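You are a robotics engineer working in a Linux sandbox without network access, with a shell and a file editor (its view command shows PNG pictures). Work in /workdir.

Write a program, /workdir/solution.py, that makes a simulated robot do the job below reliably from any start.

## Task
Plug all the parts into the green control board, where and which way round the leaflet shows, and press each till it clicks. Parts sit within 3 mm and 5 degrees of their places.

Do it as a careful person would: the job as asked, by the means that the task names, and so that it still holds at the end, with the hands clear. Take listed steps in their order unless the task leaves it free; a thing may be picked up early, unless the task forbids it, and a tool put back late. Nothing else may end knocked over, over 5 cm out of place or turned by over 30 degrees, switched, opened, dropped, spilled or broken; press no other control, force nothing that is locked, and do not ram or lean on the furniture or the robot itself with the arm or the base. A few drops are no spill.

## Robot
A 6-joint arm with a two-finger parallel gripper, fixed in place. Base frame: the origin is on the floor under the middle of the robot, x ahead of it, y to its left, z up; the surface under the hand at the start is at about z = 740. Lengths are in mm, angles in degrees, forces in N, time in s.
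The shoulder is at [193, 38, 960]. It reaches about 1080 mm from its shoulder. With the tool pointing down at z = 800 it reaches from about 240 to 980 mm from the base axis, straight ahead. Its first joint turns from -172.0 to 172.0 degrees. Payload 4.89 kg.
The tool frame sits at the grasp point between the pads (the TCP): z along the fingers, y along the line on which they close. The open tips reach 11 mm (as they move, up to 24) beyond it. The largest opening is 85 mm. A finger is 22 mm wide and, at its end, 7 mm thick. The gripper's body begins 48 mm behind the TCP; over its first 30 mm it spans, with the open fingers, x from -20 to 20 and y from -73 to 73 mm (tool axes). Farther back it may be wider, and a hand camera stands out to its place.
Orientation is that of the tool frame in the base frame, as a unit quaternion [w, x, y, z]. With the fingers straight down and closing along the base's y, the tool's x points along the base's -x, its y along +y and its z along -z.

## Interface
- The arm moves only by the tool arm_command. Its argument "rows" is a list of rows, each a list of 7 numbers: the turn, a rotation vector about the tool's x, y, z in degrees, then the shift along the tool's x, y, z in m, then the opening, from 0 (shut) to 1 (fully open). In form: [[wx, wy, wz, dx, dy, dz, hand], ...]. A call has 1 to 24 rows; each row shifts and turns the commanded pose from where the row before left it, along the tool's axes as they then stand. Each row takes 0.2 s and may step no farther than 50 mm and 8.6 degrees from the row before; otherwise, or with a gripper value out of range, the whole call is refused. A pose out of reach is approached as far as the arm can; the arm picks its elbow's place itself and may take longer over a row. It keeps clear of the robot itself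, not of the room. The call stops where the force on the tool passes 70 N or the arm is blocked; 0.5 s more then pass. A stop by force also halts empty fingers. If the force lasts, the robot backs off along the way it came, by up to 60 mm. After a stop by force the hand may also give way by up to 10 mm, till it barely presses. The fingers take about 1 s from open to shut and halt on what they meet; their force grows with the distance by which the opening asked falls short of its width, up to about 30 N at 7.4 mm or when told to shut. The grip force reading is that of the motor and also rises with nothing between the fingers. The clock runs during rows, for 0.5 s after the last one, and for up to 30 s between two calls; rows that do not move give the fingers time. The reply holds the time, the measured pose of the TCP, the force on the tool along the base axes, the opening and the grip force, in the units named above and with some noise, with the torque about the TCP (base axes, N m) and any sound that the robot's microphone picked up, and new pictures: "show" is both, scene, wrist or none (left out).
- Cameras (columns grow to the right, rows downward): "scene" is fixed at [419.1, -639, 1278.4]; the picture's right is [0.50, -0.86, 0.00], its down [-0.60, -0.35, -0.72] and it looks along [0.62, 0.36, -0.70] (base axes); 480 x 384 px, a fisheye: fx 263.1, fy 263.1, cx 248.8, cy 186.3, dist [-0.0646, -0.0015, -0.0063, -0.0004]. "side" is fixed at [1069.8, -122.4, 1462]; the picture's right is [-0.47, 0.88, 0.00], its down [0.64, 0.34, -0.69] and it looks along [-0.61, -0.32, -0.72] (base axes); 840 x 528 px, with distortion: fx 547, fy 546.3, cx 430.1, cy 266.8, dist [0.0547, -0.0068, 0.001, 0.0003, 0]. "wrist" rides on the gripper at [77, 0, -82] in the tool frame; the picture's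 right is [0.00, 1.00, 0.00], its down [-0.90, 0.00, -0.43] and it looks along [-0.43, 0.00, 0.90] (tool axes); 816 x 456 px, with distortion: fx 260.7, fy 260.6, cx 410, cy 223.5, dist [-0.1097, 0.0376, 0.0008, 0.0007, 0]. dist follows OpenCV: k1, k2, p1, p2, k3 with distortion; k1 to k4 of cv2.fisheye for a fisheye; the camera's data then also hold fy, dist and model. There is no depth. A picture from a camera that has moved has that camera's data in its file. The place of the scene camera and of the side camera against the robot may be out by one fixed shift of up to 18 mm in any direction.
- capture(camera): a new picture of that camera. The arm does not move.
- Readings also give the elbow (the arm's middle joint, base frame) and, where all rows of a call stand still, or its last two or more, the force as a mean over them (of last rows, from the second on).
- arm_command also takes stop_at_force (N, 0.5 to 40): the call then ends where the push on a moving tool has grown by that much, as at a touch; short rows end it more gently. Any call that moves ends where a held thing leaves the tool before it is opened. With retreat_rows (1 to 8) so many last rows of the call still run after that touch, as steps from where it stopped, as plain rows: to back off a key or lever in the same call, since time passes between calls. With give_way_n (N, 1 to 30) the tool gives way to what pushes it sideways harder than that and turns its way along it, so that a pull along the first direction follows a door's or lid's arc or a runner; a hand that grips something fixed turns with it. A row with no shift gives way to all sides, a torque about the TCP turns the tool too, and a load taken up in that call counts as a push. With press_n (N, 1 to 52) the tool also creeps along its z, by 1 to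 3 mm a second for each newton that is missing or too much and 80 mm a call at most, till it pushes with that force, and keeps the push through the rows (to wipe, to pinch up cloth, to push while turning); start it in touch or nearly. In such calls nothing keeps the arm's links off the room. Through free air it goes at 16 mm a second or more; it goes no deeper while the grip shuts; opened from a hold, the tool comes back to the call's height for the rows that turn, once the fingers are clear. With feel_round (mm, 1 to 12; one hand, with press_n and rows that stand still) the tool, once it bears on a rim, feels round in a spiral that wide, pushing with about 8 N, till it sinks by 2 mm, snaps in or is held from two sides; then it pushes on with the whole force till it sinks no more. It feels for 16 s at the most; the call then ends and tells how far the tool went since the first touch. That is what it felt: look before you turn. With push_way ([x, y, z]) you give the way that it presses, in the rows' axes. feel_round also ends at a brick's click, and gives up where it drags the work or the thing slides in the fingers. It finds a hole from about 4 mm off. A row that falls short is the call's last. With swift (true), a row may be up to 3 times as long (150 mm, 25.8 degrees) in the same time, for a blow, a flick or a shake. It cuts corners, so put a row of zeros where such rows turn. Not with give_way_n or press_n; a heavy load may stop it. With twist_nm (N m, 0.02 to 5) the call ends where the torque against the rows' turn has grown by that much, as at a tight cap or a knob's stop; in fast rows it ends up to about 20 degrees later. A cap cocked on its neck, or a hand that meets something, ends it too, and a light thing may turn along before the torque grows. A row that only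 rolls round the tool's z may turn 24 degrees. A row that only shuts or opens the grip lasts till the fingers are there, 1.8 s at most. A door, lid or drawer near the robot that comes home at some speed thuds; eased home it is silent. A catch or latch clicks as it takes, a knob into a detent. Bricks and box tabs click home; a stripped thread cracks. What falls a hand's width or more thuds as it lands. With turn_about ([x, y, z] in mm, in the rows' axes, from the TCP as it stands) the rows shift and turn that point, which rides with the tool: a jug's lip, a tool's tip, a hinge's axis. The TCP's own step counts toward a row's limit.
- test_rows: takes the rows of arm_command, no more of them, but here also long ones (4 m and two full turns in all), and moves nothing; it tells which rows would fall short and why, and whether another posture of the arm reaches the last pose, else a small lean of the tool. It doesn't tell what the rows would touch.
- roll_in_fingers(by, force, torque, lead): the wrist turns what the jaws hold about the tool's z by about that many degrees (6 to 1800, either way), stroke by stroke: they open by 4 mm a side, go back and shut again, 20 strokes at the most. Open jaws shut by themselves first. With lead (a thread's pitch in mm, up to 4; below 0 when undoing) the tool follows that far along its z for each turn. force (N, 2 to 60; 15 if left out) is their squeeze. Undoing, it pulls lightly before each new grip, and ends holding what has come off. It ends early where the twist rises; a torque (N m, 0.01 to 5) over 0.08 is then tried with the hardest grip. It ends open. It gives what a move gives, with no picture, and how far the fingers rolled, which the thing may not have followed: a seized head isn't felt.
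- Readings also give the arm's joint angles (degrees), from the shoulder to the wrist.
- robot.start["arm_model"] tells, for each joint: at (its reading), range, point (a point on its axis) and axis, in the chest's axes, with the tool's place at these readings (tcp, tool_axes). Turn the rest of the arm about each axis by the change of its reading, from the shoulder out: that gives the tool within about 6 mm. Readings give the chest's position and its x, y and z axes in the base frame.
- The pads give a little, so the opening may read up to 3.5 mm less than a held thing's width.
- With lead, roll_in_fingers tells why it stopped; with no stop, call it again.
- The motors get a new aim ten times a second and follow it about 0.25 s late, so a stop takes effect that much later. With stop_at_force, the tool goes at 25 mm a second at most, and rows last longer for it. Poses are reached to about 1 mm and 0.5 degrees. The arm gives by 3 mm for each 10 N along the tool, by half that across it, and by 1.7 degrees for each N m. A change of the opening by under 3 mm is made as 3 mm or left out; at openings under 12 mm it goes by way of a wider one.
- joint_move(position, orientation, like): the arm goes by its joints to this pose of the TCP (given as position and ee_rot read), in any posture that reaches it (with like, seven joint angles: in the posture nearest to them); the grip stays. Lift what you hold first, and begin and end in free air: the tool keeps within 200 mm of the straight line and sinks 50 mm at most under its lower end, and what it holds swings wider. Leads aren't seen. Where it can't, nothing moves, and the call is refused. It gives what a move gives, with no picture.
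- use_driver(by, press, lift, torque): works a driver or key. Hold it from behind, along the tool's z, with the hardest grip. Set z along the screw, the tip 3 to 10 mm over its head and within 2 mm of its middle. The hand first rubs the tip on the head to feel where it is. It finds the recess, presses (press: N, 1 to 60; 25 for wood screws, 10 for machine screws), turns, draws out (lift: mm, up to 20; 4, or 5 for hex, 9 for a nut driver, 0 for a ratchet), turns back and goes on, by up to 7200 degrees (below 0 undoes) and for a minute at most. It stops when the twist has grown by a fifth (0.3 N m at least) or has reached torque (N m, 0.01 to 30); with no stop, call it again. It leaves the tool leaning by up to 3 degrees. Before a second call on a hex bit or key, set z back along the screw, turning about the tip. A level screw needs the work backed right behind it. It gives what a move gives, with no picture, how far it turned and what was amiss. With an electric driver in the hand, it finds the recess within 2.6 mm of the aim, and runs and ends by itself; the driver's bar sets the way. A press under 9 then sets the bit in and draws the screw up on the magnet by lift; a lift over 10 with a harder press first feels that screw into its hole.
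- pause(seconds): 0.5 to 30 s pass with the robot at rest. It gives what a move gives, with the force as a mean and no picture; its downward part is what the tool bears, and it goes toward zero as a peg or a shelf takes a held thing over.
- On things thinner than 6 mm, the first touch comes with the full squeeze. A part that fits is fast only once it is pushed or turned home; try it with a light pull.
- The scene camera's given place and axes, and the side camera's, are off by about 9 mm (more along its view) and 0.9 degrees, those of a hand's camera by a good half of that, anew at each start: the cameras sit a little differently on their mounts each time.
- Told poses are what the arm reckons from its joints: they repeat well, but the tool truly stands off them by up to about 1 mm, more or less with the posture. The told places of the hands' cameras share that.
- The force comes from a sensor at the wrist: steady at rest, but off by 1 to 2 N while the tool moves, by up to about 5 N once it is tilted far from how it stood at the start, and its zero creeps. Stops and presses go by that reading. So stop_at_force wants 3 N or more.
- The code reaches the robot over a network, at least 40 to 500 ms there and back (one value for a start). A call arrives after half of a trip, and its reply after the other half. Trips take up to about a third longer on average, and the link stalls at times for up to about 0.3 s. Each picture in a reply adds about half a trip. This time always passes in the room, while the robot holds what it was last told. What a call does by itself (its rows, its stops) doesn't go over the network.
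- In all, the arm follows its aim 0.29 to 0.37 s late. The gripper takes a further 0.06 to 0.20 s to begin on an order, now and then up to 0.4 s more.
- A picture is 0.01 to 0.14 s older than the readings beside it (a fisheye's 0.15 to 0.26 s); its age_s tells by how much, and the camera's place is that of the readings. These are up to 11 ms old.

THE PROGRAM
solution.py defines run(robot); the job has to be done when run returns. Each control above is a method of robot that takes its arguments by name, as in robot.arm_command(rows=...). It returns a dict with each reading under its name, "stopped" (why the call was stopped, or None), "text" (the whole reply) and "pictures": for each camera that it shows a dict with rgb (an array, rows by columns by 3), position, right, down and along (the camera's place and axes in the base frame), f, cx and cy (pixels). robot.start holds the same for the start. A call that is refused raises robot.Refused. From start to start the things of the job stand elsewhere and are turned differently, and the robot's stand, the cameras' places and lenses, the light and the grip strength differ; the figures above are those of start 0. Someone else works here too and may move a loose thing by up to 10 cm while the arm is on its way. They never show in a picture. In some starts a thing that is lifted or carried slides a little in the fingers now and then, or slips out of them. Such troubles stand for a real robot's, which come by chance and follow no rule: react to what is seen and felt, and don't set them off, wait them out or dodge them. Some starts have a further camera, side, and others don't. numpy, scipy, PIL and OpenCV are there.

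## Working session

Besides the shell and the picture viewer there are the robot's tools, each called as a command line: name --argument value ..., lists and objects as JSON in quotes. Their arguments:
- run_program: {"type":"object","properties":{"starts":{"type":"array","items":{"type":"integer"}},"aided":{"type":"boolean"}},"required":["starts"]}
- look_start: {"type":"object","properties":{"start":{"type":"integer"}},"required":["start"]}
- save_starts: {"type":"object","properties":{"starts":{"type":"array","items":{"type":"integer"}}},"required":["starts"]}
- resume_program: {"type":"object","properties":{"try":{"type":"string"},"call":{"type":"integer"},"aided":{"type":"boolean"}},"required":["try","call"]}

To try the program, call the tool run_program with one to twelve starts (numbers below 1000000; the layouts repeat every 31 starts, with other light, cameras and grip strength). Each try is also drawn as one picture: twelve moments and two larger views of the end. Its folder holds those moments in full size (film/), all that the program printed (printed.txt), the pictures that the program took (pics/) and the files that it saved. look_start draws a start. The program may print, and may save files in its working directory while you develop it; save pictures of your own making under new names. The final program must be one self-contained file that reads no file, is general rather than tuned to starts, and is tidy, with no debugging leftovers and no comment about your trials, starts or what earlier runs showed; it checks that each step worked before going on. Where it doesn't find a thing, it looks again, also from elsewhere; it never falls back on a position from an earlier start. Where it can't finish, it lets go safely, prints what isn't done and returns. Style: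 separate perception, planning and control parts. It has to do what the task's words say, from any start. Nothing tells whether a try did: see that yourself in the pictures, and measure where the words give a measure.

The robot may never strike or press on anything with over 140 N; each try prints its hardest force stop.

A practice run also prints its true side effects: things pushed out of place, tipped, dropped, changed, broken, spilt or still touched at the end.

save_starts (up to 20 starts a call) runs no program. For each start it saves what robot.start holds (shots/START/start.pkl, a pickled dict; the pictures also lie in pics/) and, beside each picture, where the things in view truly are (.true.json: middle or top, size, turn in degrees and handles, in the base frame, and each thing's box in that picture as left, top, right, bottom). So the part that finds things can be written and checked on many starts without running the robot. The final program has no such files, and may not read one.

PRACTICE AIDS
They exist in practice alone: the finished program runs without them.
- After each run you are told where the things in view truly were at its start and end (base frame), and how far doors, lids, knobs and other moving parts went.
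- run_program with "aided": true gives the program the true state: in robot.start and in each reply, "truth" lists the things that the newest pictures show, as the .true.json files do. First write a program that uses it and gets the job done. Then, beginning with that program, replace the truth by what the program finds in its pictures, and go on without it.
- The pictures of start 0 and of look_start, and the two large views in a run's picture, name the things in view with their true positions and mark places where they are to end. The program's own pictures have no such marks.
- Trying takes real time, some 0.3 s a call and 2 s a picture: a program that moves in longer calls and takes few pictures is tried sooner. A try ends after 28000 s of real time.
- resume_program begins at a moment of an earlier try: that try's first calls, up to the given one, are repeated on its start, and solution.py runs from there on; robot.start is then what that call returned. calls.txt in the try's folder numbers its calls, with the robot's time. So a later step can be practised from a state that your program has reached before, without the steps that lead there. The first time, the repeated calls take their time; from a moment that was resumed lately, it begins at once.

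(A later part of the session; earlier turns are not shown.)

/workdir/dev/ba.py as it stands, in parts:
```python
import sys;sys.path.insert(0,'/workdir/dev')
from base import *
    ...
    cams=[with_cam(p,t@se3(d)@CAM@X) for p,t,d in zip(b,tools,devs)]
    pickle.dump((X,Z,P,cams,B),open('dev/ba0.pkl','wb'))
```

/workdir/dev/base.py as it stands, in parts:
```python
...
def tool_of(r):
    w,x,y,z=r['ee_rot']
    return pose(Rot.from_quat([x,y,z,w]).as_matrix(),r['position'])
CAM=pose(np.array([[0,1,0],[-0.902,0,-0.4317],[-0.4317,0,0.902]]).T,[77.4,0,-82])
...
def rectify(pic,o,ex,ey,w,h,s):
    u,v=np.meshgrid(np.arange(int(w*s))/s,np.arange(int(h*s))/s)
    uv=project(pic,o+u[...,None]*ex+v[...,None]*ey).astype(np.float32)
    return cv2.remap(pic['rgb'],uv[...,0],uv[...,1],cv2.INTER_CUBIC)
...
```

```bash
cd /workdir; cat > /tmp/v.py <<'E'
import sys;sys.path.insert(0,'/workdir/dev')
from base import *
X,Z,P,cams,B=pickle.load(open('dev/ba0.pkl','rb'))
S=8
def mos(z):
    ims=[]
    for p in cams:
        q=dict(p);a=np.dstack([p['rgb'],np.full(p['rgb'].shape[:2],255,np.uint8)]);a[265:,:,3]=0;q['rgb']=a
        im=rectify(q,(B@[-115,85,z,1])[:3],B[:3,0],-B[:3,1],230,170,S).astype(np.float32)
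        im[im[...,3]<255]=np.nan;ims.append(im[...,:3].astype(np.float16))
    out=np.zeros(ims[0].shape,np.uint8)
    for y in range(0,out.shape[0],100):
        out[y:y+100]=np.nan_to_num(np.nanmedian(np.array([i[y:y+100] for i in ims],np.float32),0))
    return out
im=mos(Z+7.5);cv2.imwrite('pics/mos_top.png',im[...,::-1])
im=((im/255.)**.55*255).astype(np.uint8)
for x in range(-110,111,10):
    for y in range(-80,81,10):
        cv2.drawMarker(im,((x+115)*S,(85-y)*S),(255,255,0),cv2.MARKER_CROSS,7)
    cv2.putText(im,str(x),((x+115)*S-15,20),0,.6,(0,0,0),2)
for y in range(-80,81,10): cv2.putText(im,str(y),(0,(85-y)*S+5),0,.6,(0,0,0),2)
cv2.imwrite('pics/m.png',im[...,::-1])
cv2.imwrite('pics/mos_pcb.png',mos(Z)[...,::-1])
E
python3 /tmp/v.py 2>/dev/null
```

```text
(no output)
```

View /workdir/pics/m.png

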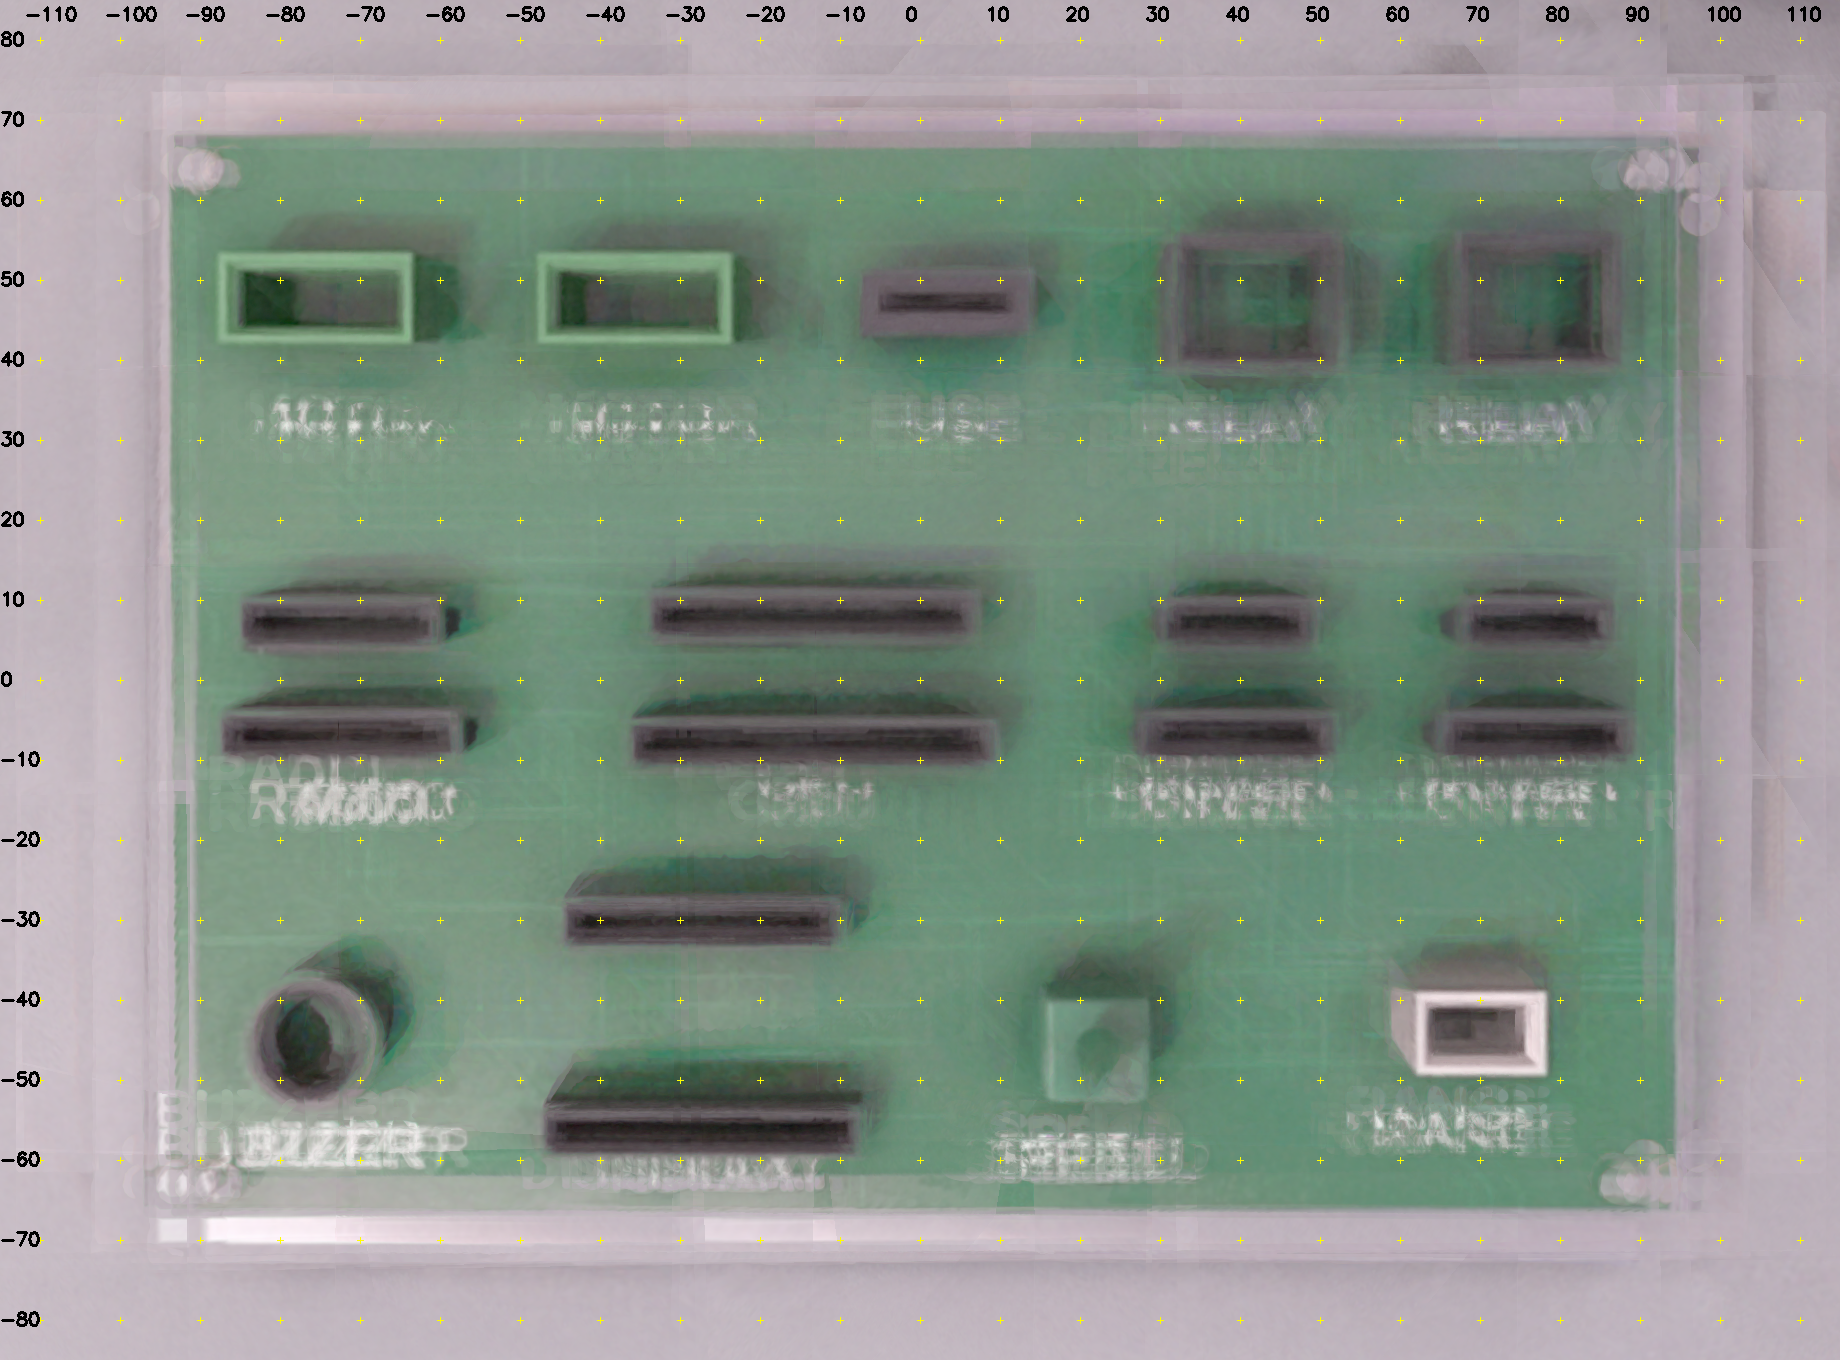

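```bash
mkdir -p /workdir/src; cd /workdir; cat > src/a_geometry.py <<'E'
# ======================================================================================
# Geometry: poses, convex solids, the camera
# ======================================================================================

def pose(rotation=None, position=(0, 0, 0)):
    out = np.eye(4)
    if rotation is not None:
        out[:3, :3] = rotation
    out[:3, 3] = position
    return out


def shift(x=0.0, y=0.0, z=0.0):
    return pose(None, (x, y, z))


def turn(axis, degrees):
    return pose(Rotation.from_euler(axis, degrees, degrees=True).as_matrix())


def twist(vector):
    """Pose from a rotation vector (degrees) followed by a shift (mm)."""
    return pose(cv2.Rodrigues(np.radians(np.asarray(vector[:3], float)))[0], vector[3:6])


def untwist(transform):
    angles = Rotation.from_matrix(transform[:3, :3]).as_rotvec()
    return np.r_[np.degrees(angles), transform[:3, 3]]


def inverse(transform):
    rotation = transform[:3, :3].T
    return pose(rotation, -rotation @ transform[:3, 3])


def apply(transform, points):
    return np.asarray(points, float) @ transform[:3, :3].T + transform[:3, 3]


def blend(start, end, share):
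    """The pose that lies this share of the straight way from start to end."""
    return start @ twist(untwist(inverse(start) @ end) * share)


def gap(first, second):
    """Distance (mm) and angle (degrees) between two poses."""
    step = untwist(inverse(first) @ second)
    return norm(step[3:]), norm(step[:3])


def unit(vectors):
    vectors = np.asarray(vectors, float)
    return vectors / np.maximum(norm(vectors, axis=-1, keepdims=True), 1e-9)


def heading(vector):
    return float(np.degrees(np.arctan2(vector[1], vector[0])))


def wrap(degrees):
    return (degrees + 180.0) % 360.0 - 180.0


def solve_robustly(residuals, start, rounds=8, scale=2.0):
    """Gauss-Newton on whitened residuals, with outliers weighted down."""
    values = np.array(start, float)
    for _ in range(rounds):
        error = residuals(values)
        jacobian = np.array([(residuals(values + 1e-3 * axis) - error) / 1e-3
                             for axis in np.eye(len(values))])
        weighted = jacobian / np.sqrt(1 + (error / scale) ** 2)
        step = np.linalg.solve(weighted @ jacobian.T + 1e-6 * np.eye(len(values)), -weighted @ error)
        values += step
        if np.abs(step).max() < 2e-3:
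            break
    return values


class Solid:
    """A convex solid of one colour, spanned between two polygons with as many corners."""

    def __init__(self, lower, upper, colour):
        self.lower, self.upper = np.array(lower, float), np.array(upper, float)
        self.colour = colour
        self.corners = np.vstack([self.lower, self.upper])

    def moved(self, transform):
        return Solid(apply(transform, self.lower), apply(transform, self.upper), self.colour)

    def planes(self):
        lower, upper = self.lower, self.upper
        caps = [np.cross(ring[1] - ring[0], ring[2] - ring[1]) for ring in (lower, upper)]
        normals = unit(np.vstack([np.cross(np.roll(lower, -1, 0) - lower, upper - lower), *caps]))
        anchors = np.vstack([lower, lower[:1], upper[:1]])
        normals *= np.sign(((anchors - self.corners.mean(0)) * normals).sum(1))[:, None]
        return np.c_[normals, (normals * anchors).sum(1)]

    def edges(self):
        starts = np.vstack([self.lower, self.upper, self.lower])
        ends = np.vstack([np.roll(self.lower, -1, 0), np.roll(self.upper, -1, 0), self.upper])
        return starts, ends


def box(length, width, z0, z1, colour, x=0.0, y=0.0, taper=0.0):
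    """An upright box; its lower face is drawn in by taper on every side (the upper if negative)."""
    signs = np.array([(-1, -1), (1, -1), (1, 1), (-1, 1)])
    rings = [np.c_[signs * (length / 2 - inset, width / 2 - inset) + (x, y), np.full(4, z)]
             for z, inset in ((z0, max(taper, 0)), (z1, max(-taper, 0)))]
    return Solid(*rings, colour)


def cylinder(diameter, z0, z1, colour, x=0.0, y=0.0, taper=0.0):
    sides = 20 if diameter > 8 else 10
    angles = np.arange(sides) * 2 * np.pi / sides
    circle = np.c_[np.cos(angles), np.sin(angles)] * (1 + (np.pi / sides) ** 2 / 3)
    rings = [np.c_[circle * (diameter / 2 - inset) + (x, y), np.full(sides, z)]
             for z, inset in ((z0, max(taper, 0)), (z1, max(-taper, 0)))]
    return Solid(*rings, colour)


class Shape:
    """A union of convex solids that can be ray-cast and measured against."""

    def __init__(self, solids, spacing=1.3):
        self.solids, self.spacing = list(solids), spacing
        planes = [solid.planes() for solid in self.solids]
        self.planes = np.vstack(planes).astype(np.float32)
        self.firsts = np.cumsum([0] + [len(p) for p in planes[:-1]])
        self.colours = np.array([COLOURS.index(solid.colour) for solid in self.solids])
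        self.corners = np.vstack([solid.corners for solid in self.solids])
        self.low, self.high = self.corners.min(0), self.corners.max(0)
        self.middle = (self.low + self.high) / 2
        self.radius = norm(self.corners - self.middle, axis=1).max()

    @cached_property
    def edge_samples(self):
        """Points along all edges, and the edges' directions there."""
        points, tangents = [], []
        for solid in self.solids:
            for start, end in zip(*solid.edges()):
                count = int(round(norm(end - start) / self.spacing))
                shares = (np.arange(count) + 0.5) / max(count, 1)
                points.append(start + shares[:, None] * (end - start))
                tangents.append(np.tile(unit(end - start), (count, 1)))
        return np.vstack(points), np.vstack(tangents)

    def cast(self, origin, rays):
        """Distance to the first hit of each unit ray (inf if none), and the solid that it hits."""
        slope = self.planes[:, :3] @ np.asarray(rays, np.float32).T
        slope[slope == 0] = 1e-9
        reach = (self.planes[:, 3] - self.planes[:, :3] @ np.float32(origin))[:, None] / slope
        enter = np.maximum.reduceat(np.where(slope < 0, reach, -np.inf), self.firsts)
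        leave = np.minimum.reduceat(np.where(slope > 0, reach, np.inf), self.firsts)
        enter[(enter > leave) | (enter < 0)] = np.inf
        return enter.min(0), enter.argmin(0)

    def distance(self, points):
        """A lower bound of each point's distance from the shape; negative inside."""
        heights = self.planes[:, :3] @ np.asarray(points, np.float32).T - self.planes[:, 3:]
        return np.maximum.reduceat(heights, self.firsts).min(0)


class Lens:
    """Projection of a pinhole camera with OpenCV distortion, or of a fisheye."""

    def __init__(self, picture):
        self.focal = np.array([picture["f"], picture.get("fy", picture["f"])], float)
        self.centre = np.array([picture["cx"], picture["cy"]], float)
        self.dist = np.array(picture.get("dist", np.zeros(5)), float)
        self.fisheye = picture.get("model") == "fisheye"
        self.size = np.array(picture["rgb"].shape[1::-1])

    def _distort(self, flat):
        r2 = (flat ** 2).sum(-1, keepdims=True)
        if self.fisheye:
            radius = np.sqrt(r2) + 1e-9
            angle = np.arctan(radius)
            return flat / radius * angle * np.polyval(np.r_[self.dist[3::-1], 1], angle ** 2)
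        k1, k2, p1, p2, k3 = np.r_[self.dist, 0][:5]
        skew = 2 * (flat * (p2, p1)).sum(-1, keepdims=True)
        return flat * (1 + r2 * (k1 + r2 * (k2 + r2 * k3)) + skew) + r2 * (p2, p1)

    def project(self, points):
        """Pixels of points in camera axes; those behind or far aside land outside the picture."""
        flat = points[..., :2] / np.maximum(points[..., 2:], 1e-3)
        wide = (flat ** 2).sum(-1, keepdims=True) > (30 if self.fisheye else 4.5)
        return np.where(wide, -1e3, self._distort(np.clip(flat, -6, 6)) * self.focal + self.centre)

    def rays(self, pixels):
        target = (np.asarray(pixels, float) - self.centre) / self.focal
        flat = target.copy()
        for _ in range(12):
            flat += 0.8 * (target - self._distort(flat))
        return unit(np.concatenate([flat, np.ones_like(flat[..., :1])], -1))
E
cat > dev/core0.py <<'E'
import numpy as np, cv2, pickle, sys
from functools import cached_property
from numpy.linalg import norm
from scipy.spatial.transform import Rotation
PALETTE=dict(table=(120,120,125),black=(35,35,38),white=(195,195,195),silver=(160,160,165),orange=(215,95,35),red=(200,35,35),green=(50,135,65),teal=(35,130,140),yellow=(190,155,35),gold=(160,120,40),blue=(20,55,115),purple=(90,35,115),pcb=(25,90,50),screen=(25,28,45),finger=(40,40,42))
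COLOURS=list(PALETTE)
exec(open('/workdir/src/a_geometry.py').read())
OPP=np.array([[.35,.35,.35],[1,-1,0],[.4,.4,-.8]])
PAL=np.array(list(PALETTE.values()),float)@OPP.T
class View:
    def __init__(s,pic,cam):
        s.lens=Lens(pic);s.cam=cam;s.rgb=pic['rgb']
        im=pic['rgb'].astype(np.float32)
        s.feat=(im*np.float32([.94,1.02,.99])@OPP.T.astype(np.float32))
    def pix(s,P): return s.lens.project(apply(inverse(s.cam),P))
def outline(shape,T,view,back='table',creases=False):
    """visible colour edges"""
    o=apply(inverse(T),view.cam[:3,3]);P,tan=shape.edge_samples
    d=P-o;dist=norm(d,axis=1);ray=d/dist[:,None]
    side=np.cross(tan,ray);ok=norm(side,axis=1)>.3;side=unit(side)
    t0,_=shape.cast(o,ray);ok&=t0>dist-.15
    idx=np.nonzero(ok)[0];cols=[]
    for sg in(-1,1):
        t,k=shape.cast(o,unit(d[idx]+sg*.2*side[idx]))
        cols.append(np.where(np.isfinite(t),shape.colours[k],COLOURS.index(back)))
    m=cols[0]!=cols[1]
    if creases: m[:]=True
    idx=idx[m]
    return idx,side[idx],PAL[cols[1][m]]-PAL[cols[0][m]]
def measure(view,P,tan,side,contrast,T,reach):
    uv=view.pix(apply(T,P));t2=unit(view.pix(apply(T,P+.1*tan))-uv);n2=np.c_[-t2[:,1],t2[:,0]]
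    n2*=np.sign(((view.pix(apply(T,P+.1*side))-uv)*n2).sum(1))[:,None]
    s=np.arange(-reach-1.5,reach+1.6,.5)
    prof=0
    for a in(-1,0,1):
        q=(uv[:,None]+s[None,:,None]*n2[:,None]+a*t2[:,None]).astype(np.float32)
        prof=prof+cv2.remap(view.feat,q[...,0],q[...,1],cv2.INTER_CUBIC,borderMode=cv2.BORDER_REPLICATE)/3
    g=(prof[:,2:]-prof[:,:-2]);g=(g[:,2:]+2*g[:,1:-1]+g[:,:-2])/4;s=s[2:-2]
    sc=(g*unit(contrast)[:,None]).sum(-1)
    weak=norm(contrast,axis=1)<60
    sc[weak]=norm(g[weak],axis=-1)*.6
    peak=(sc[:,1:-1]>=sc[:,2:])&(sc[:,1:-1]>sc[:,:-2])
    w=np.where(peak,sc[:,1:-1],0)*np.exp(-.5*(s[1:-1]/(.7*reach))**2)
    k=w.argmax(1)+1;i=np.arange(len(k))
    a,b,c=sc[i,k-1],sc[i,k],sc[i,k+1]
    off=s[k]+.25*(a-c)/np.minimum(a+c-2*b,-1e-6)
    wt=np.clip((b-3)/12,0,1)*(w.max(1)>0)*(uv>3).all(1)*(uv<view.lens.size-4).all(1)
    return uv+np.where(wt>0,off,0)[:,None]*n2,n2,wt
def crop(view,P,half,n):
    P=np.array(P,float);al=unit(P-view.cam[:3,3]);r=view.cam[:3,0];r=unit(r-al*(r@al));d=np.cross(al,r)
    g=(np.arange(n)+.5-n/2)*2*half/n;u,v=np.meshgrid(g,g)
    uv=view.pix(P+u[...,None]*r+v[...,None]*d).astype(np.float32)
    im=cv2.remap(view.rgb,uv[...,0],uv[...,1],cv2.INTER_CUBIC)
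    im=((im/255.)**.65*255).astype(np.uint8)
    def to(Q):
        e=Q-view.cam[:3,3];e=e/(e@al)[:,None]*norm(P-view.cam[:3,3])
        return np.c_[e@r,e@d]*n/2/half+n/2-.5
    return im,to
def overlay(view,shape,T,half=None,n=315,back='table',creases=True,centre=None):
    im,to=crop(view,apply(T,shape.middle if centre is None else centre),half or shape.radius*1.1,n)
    for cr,col in(((True,(0,255,255)),) if creases else ())+((False,(255,255,0)),):
        idx,_,_=outline(shape,T,view,back,cr)
        for q in to(apply(T,shape.edge_samples[0][idx])): cv2.circle(im,(int(q[0]*16),int(q[1]*16)),17,col,-1,cv2.LINE_AA,4)
    return im
def fit_params(build,p0,groups,reaches=(6,4,3,2,2,1.5,1.5),free=None,back='table',creases=False,sig=1.0):
    """groups: list of (T0, views, posemask). build(**p)->solids"""
    names=list(free if free is not None else p0);p=dict(p0);Ts=[g[0].copy() for g in groups]
    for it,reach in enumerate(reaches):
        sh=Shape(build(**p));P,tan=sh.edge_samples
        cnt=[[int(round(norm(e-s)/sh.spacing)) for s,e in zip(*so.edges())] for so in sh.solids]
        def pts(p):
            out=[]
            for so,cs in zip(build(**p),cnt):
                for s,e,c in zip(*so.edges(),cs): out.append(s+((np.arange(c)+.5)/max(c,1))[:,None]*(e-s))
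            return np.vstack(out)
        dP=np.array([(pts({**p,k:p[k]+.01})-P)/.01 for k in names]).reshape(len(names),len(P),3)
        obs=[]
        for gi,(g,T) in enumerate(zip(groups,Ts)):
            for v in g[1]:
                idx,side,con=outline(sh,T,v,back,creases)
                if len(idx): obs.append((gi,v,idx,*measure(v,P[idx],tan[idx],side,con,T,reach)))
        n=len(names);x0=np.array([p[k]-p0[k] for k in names])
        def Tn(gi,x):
            c=shift(*apply(Ts[gi],sh.middle));return c@twist(x[n+6*gi:n+6*gi+6])@inverse(c)@Ts[gi]
        def res(x):
            Q=P+np.tensordot(x[:n],dP,1);TT=[Tn(gi,x) for gi in range(len(groups))]
            r=[((v.pix(apply(TT[gi],Q[idx]))-uv)*n2).sum(1)*wt/(.15*reach) for gi,v,idx,uv,n2,wt in obs]
            return np.concatenate(r+[(x[:n]+x0)/sig,x[:n]*(30 if it<1 else 0)]+[x[n+6*gi:n+6*gi+6]/g[2] for gi,g in enumerate(groups)])
        x=solve_robustly(res,np.zeros(n+6*len(groups)),5,1.0)
        Ts=[Tn(gi,x) for gi in range(len(groups))]
        for k,d in zip(names,x): p[k]+=d
    r=res(x);print('med',np.median(np.abs(r)).round(2)*.15*reach,{k:round(float(p[k]),2) for k in names})
    return p,Ts
def cam_of(p):
    R=np.array([p['right'],p['down'],p['along']]).T
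    u,_,vt=np.linalg.svd(R)
    return pose(u@vt,p['position'])
E
cat > dev/fit1.py <<'E'
exec(open('/workdir/dev/core0.py').read())
import json
X,Z,LP,cams,B=pickle.load(open('dev/ba0.pkl','rb'))
l=pickle.load(open('runs/006_start0/log.pkl','rb'))
tr=json.load(open('shots/0/pics/000_wrist.true.json'))['things']
def views(i): 
    vs=[View(r['pictures']['wrist'],cam_of(r['pictures']['wrist'])@X) for t,r in l if len(t)==4 and t[0]!='board' and t[1]==i]
    return [v for v in vs if 40<v.pix(np.array(tr[i]['centre']))[1]<260]
def cpu(L=45,W=20,z0=8,z1=9.6,rf=42,rb=37,ry=7.6,rw=2.5,hl=38,hy=7.6,hw=2.5,H=18,hx=0,ul=9,uw=8,uz=14,ux=-21,bx=12,bz=12,cs=7,cx=0):
    return [box(L,W,z0,z1,'blue'),box(rf,rw,0,z0,'black',y=-ry),box(rb,rw,0,z0,'black',y=ry),box(hl,hw,z1,H,'black',hx,hy),box(hl,hw,z1,H,'black',hx,-hy),box(ul,uw,z1,uz,'silver',ux),cylinder(3,z1,bz,'white',bx),box(cs,cs,z1,z1+1,'black').moved(shift(cx)@turn('z',45))]
def driver(L=24,W=18,z0=8,z1=9.6,rf=20,rb=15,ry=7,rw=2.5,hl=14,hw=14,hx=-4,H=21,cx=7.5,cd=6,cz=17):
    return [box(L,W,z0,z1,'purple'),box(rf,rw,0,z0,'black',y=-ry),box(rb,rw,0,z0,'black',y=ry),box(hl,hw,z1,H,'silver',hx),cylinder(cd,z1,cz,'yellow',cx)]
def radio(L=30,W=18,z0=8,z1=9.6,rf=26,rb=21,ry=7,rw=2.5,hl=22,hy=7,hz=18,ax=-11,ad=6,H=26,sl=12,sw=10,sx=4,sz=12.5):
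    return [box(L,W,z0,z1,'black'),box(rf,rw,0,z0,'black',y=-ry),box(rb,rw,0,z0,'black',y=ry),box(hl,rw,z1,hz,'black',0,hy),box(hl,rw,z1,hz,'black',0,-hy),cylinder(ad,z1,H,'gold',ax),box(sl,sw,z1,sz,'silver',sx)]
def relay(L=19,W=15.5,z0=7,H=22,l=17,w=13.5,c=.8):
    return [box(L,W,z0,H,'orange'),box(l,w,c,z0,'black'),box(l,w,0,c,'black',taper=c)]
def terminal(L=21,W=13,z0=9,H=20,l=20,w=7,c=.8,hz=13.5,hs=3,p=5,py=0):
    return [box(L,W,z0,H,'green'),box(l,w,c,z0,'green',y=py),box(l,w,0,c,'green',y=py,taper=c)]+[box(hs,.2,hz-hs/2,hz+hs/2,'black',p*k,-W/2) for k in(-1.5,-.5,.5,1.5)]
def fuse(L=19,W=5,z0=7,H=20,bl=5.2,bx=4.6,bw=1):
    return [box(L,W,z0,H,'red'),box(bl,bw,0,z0,'silver',bx),box(bl,bw,0,z0,'silver',-bx)]
def display(L=40,W=30,z0=8,z1=9.6,rf=36,rb=31,ry=13,rw=2.5,fl=38,fw=21,fy=-4,H=18,sl=33,sw=16,hl=38,hy=13,hz=18):
    return [box(L,W,z0,z1,'pcb'),box(rf,rw,0,z0,'black',y=-ry),box(rb,rw,0,z0,'black',y=ry),box(fl,fw,z1,H,'white',0,fy),box(sl,sw,H,H+.1,'screen',0,fy),box(hl,rw,z1,hz,'black',0,hy)]
def buzzer(D=19,z0=7,H=17,d=12,c=1,g=3.5):
    return [cylinder(D,z0,H-c,'black'),cylinder(D,H-c,H,'black',taper=-c),cylinder(d,0,z0,'black'),cylinder(g,H,H+.1,'gold')]
def sensor(L=45,y0=5.4,y1=7,z0=9,H=29,pl=12,pw=6,py=0,pz=12,ex=13,ed=16,ez=19,ey=-7):
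    return [box(L,y1-y0,z0,H,'teal',y=(y0+y1)/2),box(pl,pw,0,pz,'white',y=py)]+[cylinder(ed,-y0,-ey,'silver').moved(shift(s*ex,0,ez)@turn('x',90)) for s in(-1,1)]
import inspect
def defaults(f): return {k:float(v.default) for k,v in inspect.signature(f).parameters.items()}
def T0(i,f,roll):
    sh=Shape(f());t=tr[i]
    return shift(*t['centre'])@turn('z',t['yaw'])@turn('x',roll)@shift(*-sh.middle)
FL=np.array([.001,.001,3,3,3,.001]);FR=np.array([.001,.001,3,3,3,3])
items=dict(cpu=(cpu,[1],0),driver=(driver,[2],0),radio=(radio,[4],90),relay=(relay,[6],90),terminal=(terminal,[7,8],-90),fuse=(fuse,[9],90),display=(display,[10],0),buzzer=(buzzer,[11],0),sensor=(sensor,[12],90))
if __name__=='__main__':
    rows=[]
    for n,(f,ids,roll) in items.items():
        v=views(ids[0]);sh=Shape(f())
        rows.append(np.hstack([overlay(v[k],sh,T0(ids[0],f,roll),n=210) for k in(0,2,3)]))
    cv2.imwrite('pics/m.png',np.vstack([np.hstack(rows[i*3:i*3+3]) for i in range(3)])[...,::-1])
E
python3 dev/fit1.py
```

```text
(no output)
```

View /workdir/pics/m.png

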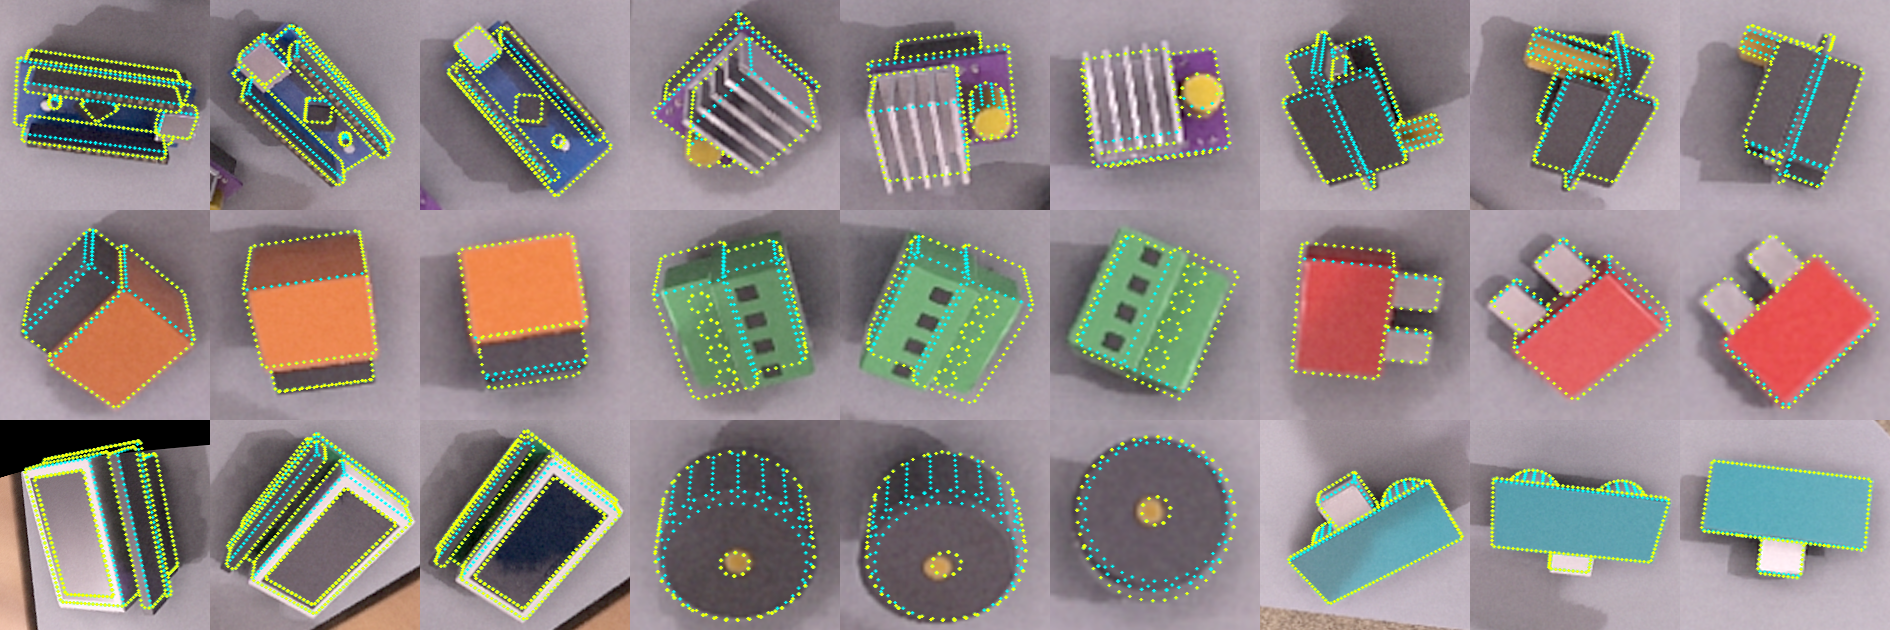

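```bash
cd /workdir; cat > dev/fit2.py <<'E'
exec(open('/workdir/dev/fit1.py').read().split("if __name__")[0])
def frame(l,w,h,t,col,x,y):
    return [box(l,t,0,h,col,x,y-w/2+t/2),box(l,t,0,h,col,x,y+w/2-t/2),box(t,w-2*t,0,h,col,x-l/2+t/2,y),box(t,w-2*t,0,h,col,x+l/2-t/2,y)]
S=dict(m1=(-76,48,24,11.5,8,'green'),m2=(-36,48,24,11.5,8,'green'),f=(3,48,21,8.5,7,'black'),r1=(42,48,21,18,7,'black'),r2=(78,48,21,18,7,'black'),
 rf=(-73,-7,30,6,8,'black'),rb=(-73,7,25,6,8,'black'),cf=(-14,-7.6,46,6,8,'black'),cb=(-14,7.6,41,6,8,'black'),d1f=(40,-7,24,6,8,'black'),d1b=(40,7,19,6,8,'black'),d2f=(78,-7,24,6,8,'black'),d2b=(78,7,19,6,8,'black'),
 pf=(-28,-56,40,6,8,'black'),pb=(-28,-30,35,6,8,'black'),s=(70,-44,16,11,8,'white'))
p0={}
for k,v in S.items():
    for n,x in zip('xylwh',v): p0[k+'_'+n]=float(x)
p0.update(L=200.,W=140.,PL=220.,PW=160.,pz=-14.,bx=-77.,by=-45.,bd=16.,bh=7.,kx=22.,ky=-46.,kd=6.,kh=19.,kb=7.,kl=13.,kw=13.,sx=96.,sy=66.,sh=2.,sd=5.5,px=0.,py=0.)
def board(**p):
    out=[box(p['L'],p['W'],-1.6,0,'pcb'),box(p['PL'],p['PW'],p['pz']-4,p['pz'],'silver',p['px'],p['py'])]
    for k,v in S.items(): out.append(box(p[k+'_l'],p[k+'_w'],0,p[k+'_h'],v[5],p[k+'_x'],p[k+'_y']))
    out+=[cylinder(p['bd'],0,p['bh'],'black',p['bx'],p['by']),cylinder(p['kd'],p['kb'],p['kh'],'silver',p['kx'],p['ky']),box(p['kl'],p['kw'],0,p['kb'],'pcb',p['kx'],p['ky'])]
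    out+=[cylinder(p['sd'],0,p['sh'],'silver',a*p['sx'],b*p['sy']) for a in(-1,1) for b in(-1,1)]
    return out
vs=[]
for c in cams:
    c=dict(c);c['rgb']=c['rgb'][:268];vs.append(View(c,cam_of(c)))
p,Ts=fit_params(board,p0,[(B@shift(0,0,Z),vs[::1],np.array([.001,.001,1,1,1,.001]))],reaches=(4,4,3,2,1.5,1.5),sig=2)
print(untwist(inverse(B)@Ts[0]))
print(apply(inverse(Ts[0])@B,np.c_[LP,np.full(13,Z)]).round(2))
sh=Shape(board(**p))
cv2.imwrite('pics/m.png',np.hstack([overlay(vs[k],sh,Ts[0],half=h,n=950,creases=False,centre=c) for k,h,c in((1,62,[-30,-30,0]),(15,60,[50,20,0]))])[...,::-1])
E
time python3 dev/fit2.py
```

```text
med 0.026999999999999996 {'m1_x': -75.98, 'm1_y': 47.92, 'm1_l': 24.2, 'm1_w': 11.22, 'm1_h': 7.55, 'm2_x': -36.02, 'm2_y': 47.94, 'm2_l': 24.12, 'm2_w': 11.23, 'm2_h': 7.55, 'f_x': 2.96, 'f_y': 47.97, 'f_l': 21.16, 'f_w': 7.65, 'f_h': 6.58, 'r1_x': 41.93, 'r1_y': 47.96, 'r1_l': 21.03, 'r1_w': 17.11, 'r1_h': 6.06, 'r2_x': 77.9, 'r2_y': 47.9, 'r2_l': 21.05, 'r2_w': 17.08, 'r2_h': 6.13, 'rf_x': -73.97, 'rf_y': -7.22, 'rf_l': 30.26, 'rf_w': 5.83, 'rf_h': 5.8, 'rb_x': -73.99, 'rb_y': 7.23, 'rb_l': 25.44, 'rb_w': 5.83, 'rb_h': 5.64, 'cf_x': -13.97, 'cf_y': -8.18, 'cf_l': 46.31, 'cf_w': 5.72, 'cf_h': 5.89, 'cb_x': -13.99, 'cb_y': 8.2, 'cb_l': 41.37, 'cb_w': 5.95, 'cb_h': 5.6, 'd1f_x': 39.98, 'd1f_y': -7.22, 'd1f_l': 24.29, 'd1f_w': 5.82, 'd1f_h': 5.99, 'd1b_x': 39.99, 'd1b_y': 7.21, 'd1b_l': 19.36, 'd1b_w': 5.82, 'd1b_h': 5.92, 'd2f_x': 77.97, 'd2f_y': -7.2, 'd2f_l': 24.28, 'd2f_w': 5.79, 'd2f_h': 6.06, 'd2b_x': 77.95, 'd2b_y': 7.21, 'd2b_l': 19.43, 'd2b_w': 5.78, 'd2b_h': 5.99, 'pf_x': -27.94, 'pf_y': -57.17, 'pf_l': 40.35, 'pf_w': 5.81, 'pf_h': 5.77, 'pb_x': -27.92, 'pb_y': -30.71, 'pb_l': 35.37, 'pb_w': 5.68, 'pb_h': 5.88, 's_x': 69.93, 's_y': -44.44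, 's_l': 16.27, 's_w': 9.45, 's_h': 7.56, 'L': 199.45, 'W': 139.57, 'PL': 219.04, 'PW': 159.26, 'pz': -9.84, 'bx': -77.99, 'by': -46.02, 'bd': 16.91, 'bh': 5.47, 'kx': 22.09, 'ky': -46.29, 'kd': 5.57, 'kh': 19.05, 'kb': 10.25, 'kl': 10.46, 'kw': 11.21, 'sx': 95.16, 'sy': 65.16, 'sh': 1.45, 'sd': 4.75, 'px': 0.11, 'py': 0.0}
[-0.03835913  0.07617892 -0.03169311  0.25473922 -0.10557483 18.76812491]
[[-7.570e+01  3.252e+01  6.000e-02]
 [-3.590e+01  3.252e+01  1.200e-01]
 [ 3.000e+00  3.248e+01  1.700e-01]
 [ 4.178e+01  3.239e+01  2.200e-01]
 [ 7.755e+01  3.239e+01  2.700e-01]
 [-7.379e+01 -1.522e+01  3.000e-02]
 [-1.410e+01 -1.524e+01  1.100e-01]
 [ 3.969e+01 -1.513e+01  1.900e-01]
 [ 7.745e+01 -1.514e+01  2.400e-01]
 [-7.772e+01 -6.070e+01 -0.000e+00]
 [-2.744e+01 -6.393e+01  6.000e-02]
 [ 2.174e+01 -6.233e+01  1.300e-01]
 [ 6.941e+01 -5.878e+01  2.000e-01]]
real	0m43.547s
user	1m21.881s
sys	0m1.537s
```

View /workdir/pics/m.png

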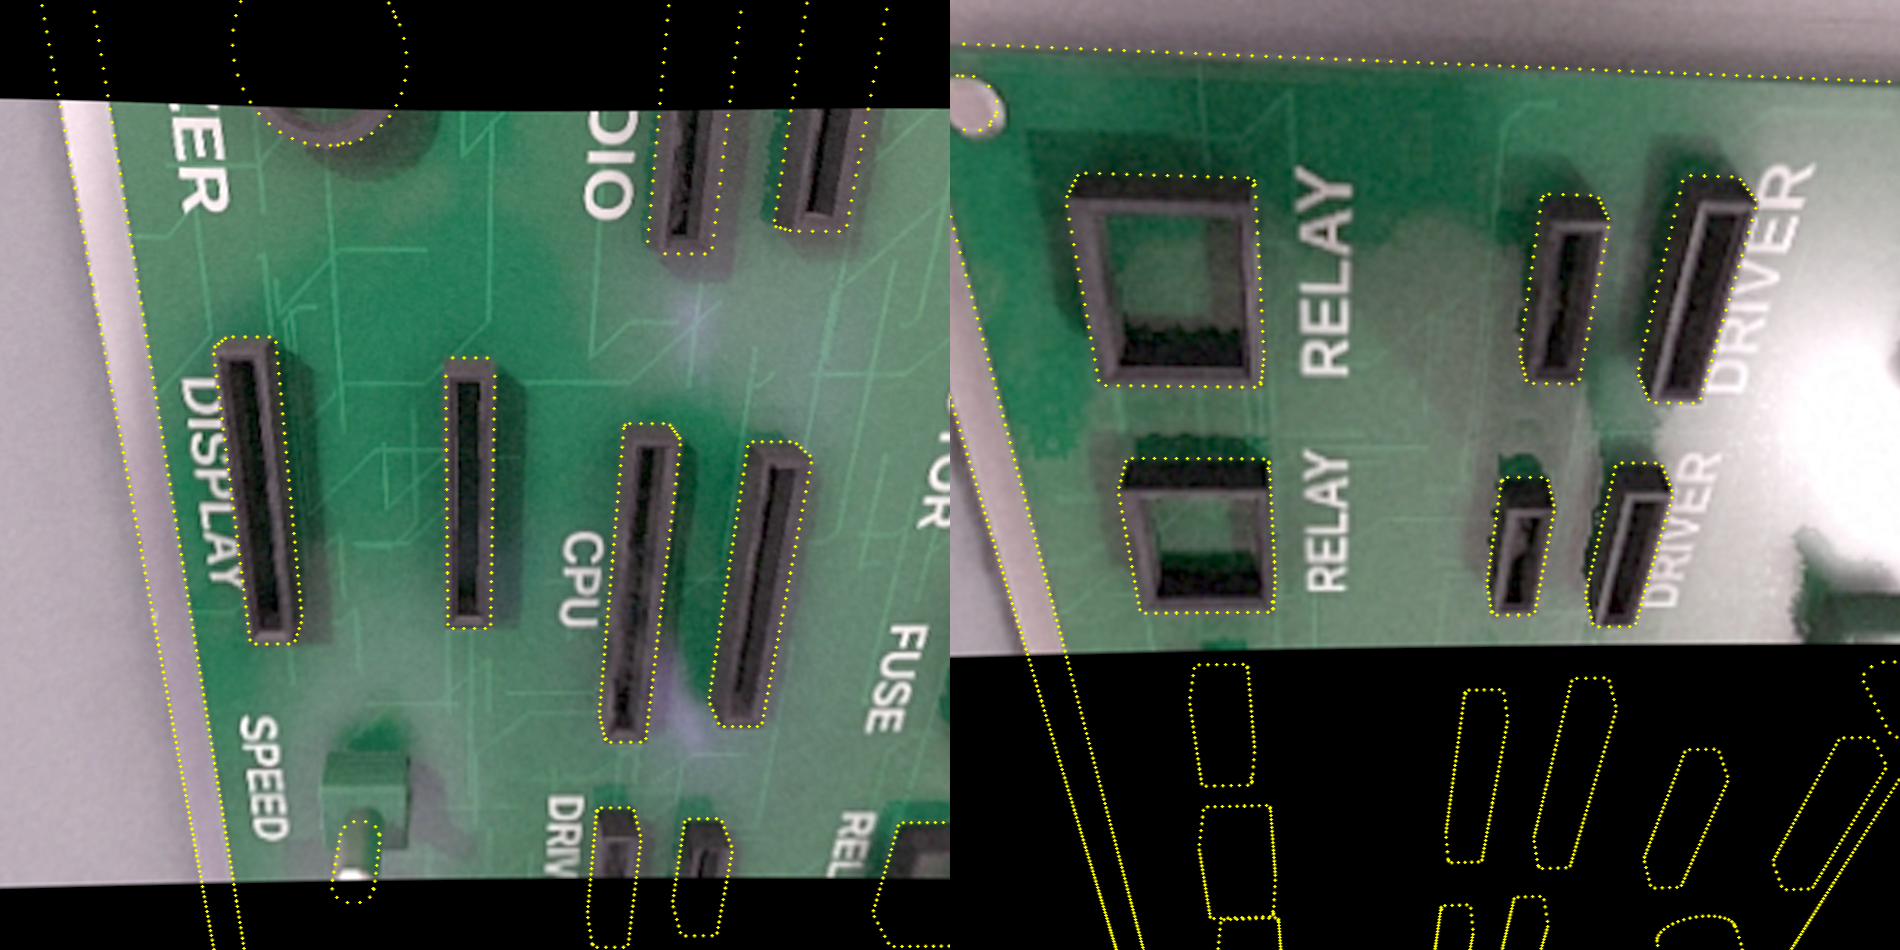

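```bash
cd /workdir; cat > dev/fit3.py <<'E'
exec(open('/workdir/dev/fit1.py').read().split("if __name__")[0])
tr[7]['yaw']+=180;tr[8]['yaw']+=180
rows=[]
for n in sys.argv[1:]:
    f,ids,roll=items[n];p0=defaults(f)
    if n=='radio': p0.update(ry=7.2,hy=7.2,z0=7.5,z1=9.1,rw=2)
    if n in('cpu',): p0.update(ry=8.2,hy=8.2,z0=7.5,z1=9.1,rw=2)
    if n in('driver',): p0.update(ry=7.2,z0=7.5,z1=9.1,rw=2)
    if n in('display',): p0.update(ry=13.2,hy=13.2,z0=7.5,z1=9.1,rw=2)
    print(n)
    p,Ts=fit_params(f,p0,[(T0(i,f,roll),views(i),FR if roll else np.array([.001,.001,3,3,3,.05])) for i in ids],reaches=(4,3,3,2,2,1.5,1.5),sig=1.5,creases=False)
    sh=Shape(f(**p));v=views(ids[0])
    print('  ',apply(Ts[0],sh.middle).round(2),apply(Ts[0],sh.corners)[:,2].min().round(2),(sh.high-sh.low).round(2),tr[ids[0]]['centre'],tr[ids[0]]['size'])
    ims=[overlay(x,sh,Ts[0],n=315) for x in v];ims+=[ims[0]*0]*6
    rows.append(np.hstack(ims[:6]))
cv2.imwrite('pics/m.png',np.vstack(rows)[...,::-1])
E
time python3 dev/fit3.py radio relay terminal fuse sensor
```

```text
radio
med 0.23175 {'L': 29.72, 'W': 17.71, 'z0': 8.56, 'z1': 10.13, 'rf': 27.06, 'rb': 22.35, 'ry': 7.19, 'rw': 1.63, 'hl': 21.73, 'hy': 8.12, 'hz': 17.98, 'ax': -10.08, 'ad': 5.82, 'H': 25.49, 'sl': 11.51, 'sw': 11.7, 'sx': 4.05, 'sz': 12.78}
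   [ 632.09 -294.48  749.94] 741.0 [29.72 17.87 25.49] [632.0, -294.0, 749.0] [30.0, 18.0, 26.0]
relay
med 0.23625000000000002 {'L': 18.69, 'W': 14.86, 'z0': 6.6, 'H': 22.33, 'l': 17.12, 'w': 12.87, 'c': 0.69}
   [ 455.34 -349.02  748.72] 741.29 [18.69 14.86 22.33] [455.0, -349.0, 748.0] [19.0, 16.0, 22.0]
terminal
med 0.29925 {'L': 20.48, 'W': 12.77, 'z0': 8.15, 'H': 19.55, 'l': 19.96, 'w': 7.17, 'c': 0.46, 'hz': 13.06, 'hs': 2.83, 'p': 5.0, 'py': 0.17}
   [ 424.51 -420.76  747.52] 741.08 [20.48 12.87 19.55] [425.0, -420.0, 746.0] [21.0, 13.0, 20.0]
fuse
med 0.19575 {'L': 18.63, 'W': 4.15, 'z0': 6.99, 'H': 19.61, 'bl': 5.37, 'bx': 4.67, 'bw': 0.15}
   [ 480.67 -425.34  743.75] 741.68 [18.63  4.15 19.61] [481.0, -425.0, 743.0] [19.0, 5.0, 20.0]
sensor
med 0.23175 {'L': 45.21, 'y0': 5.65, 'y1': 5.87, 'z0': 8.48, 'H': 28.62, 'pl': 11.87, 'pw': 6.58, 'py': 0.85, 'pz': 12.0, 'ex': 13.05, 'ed': 15.8, 'ez': 18.5, 'ey': -7.09}
   [ 789.92 -290.54  747.81] 741.33 [45.21 12.96 28.62] [790.0, -291.0, 747.0] [45.0, 14.0, 29.0]
real	0m3.759s
user	0m3.845s
sys	0m0.152s
```

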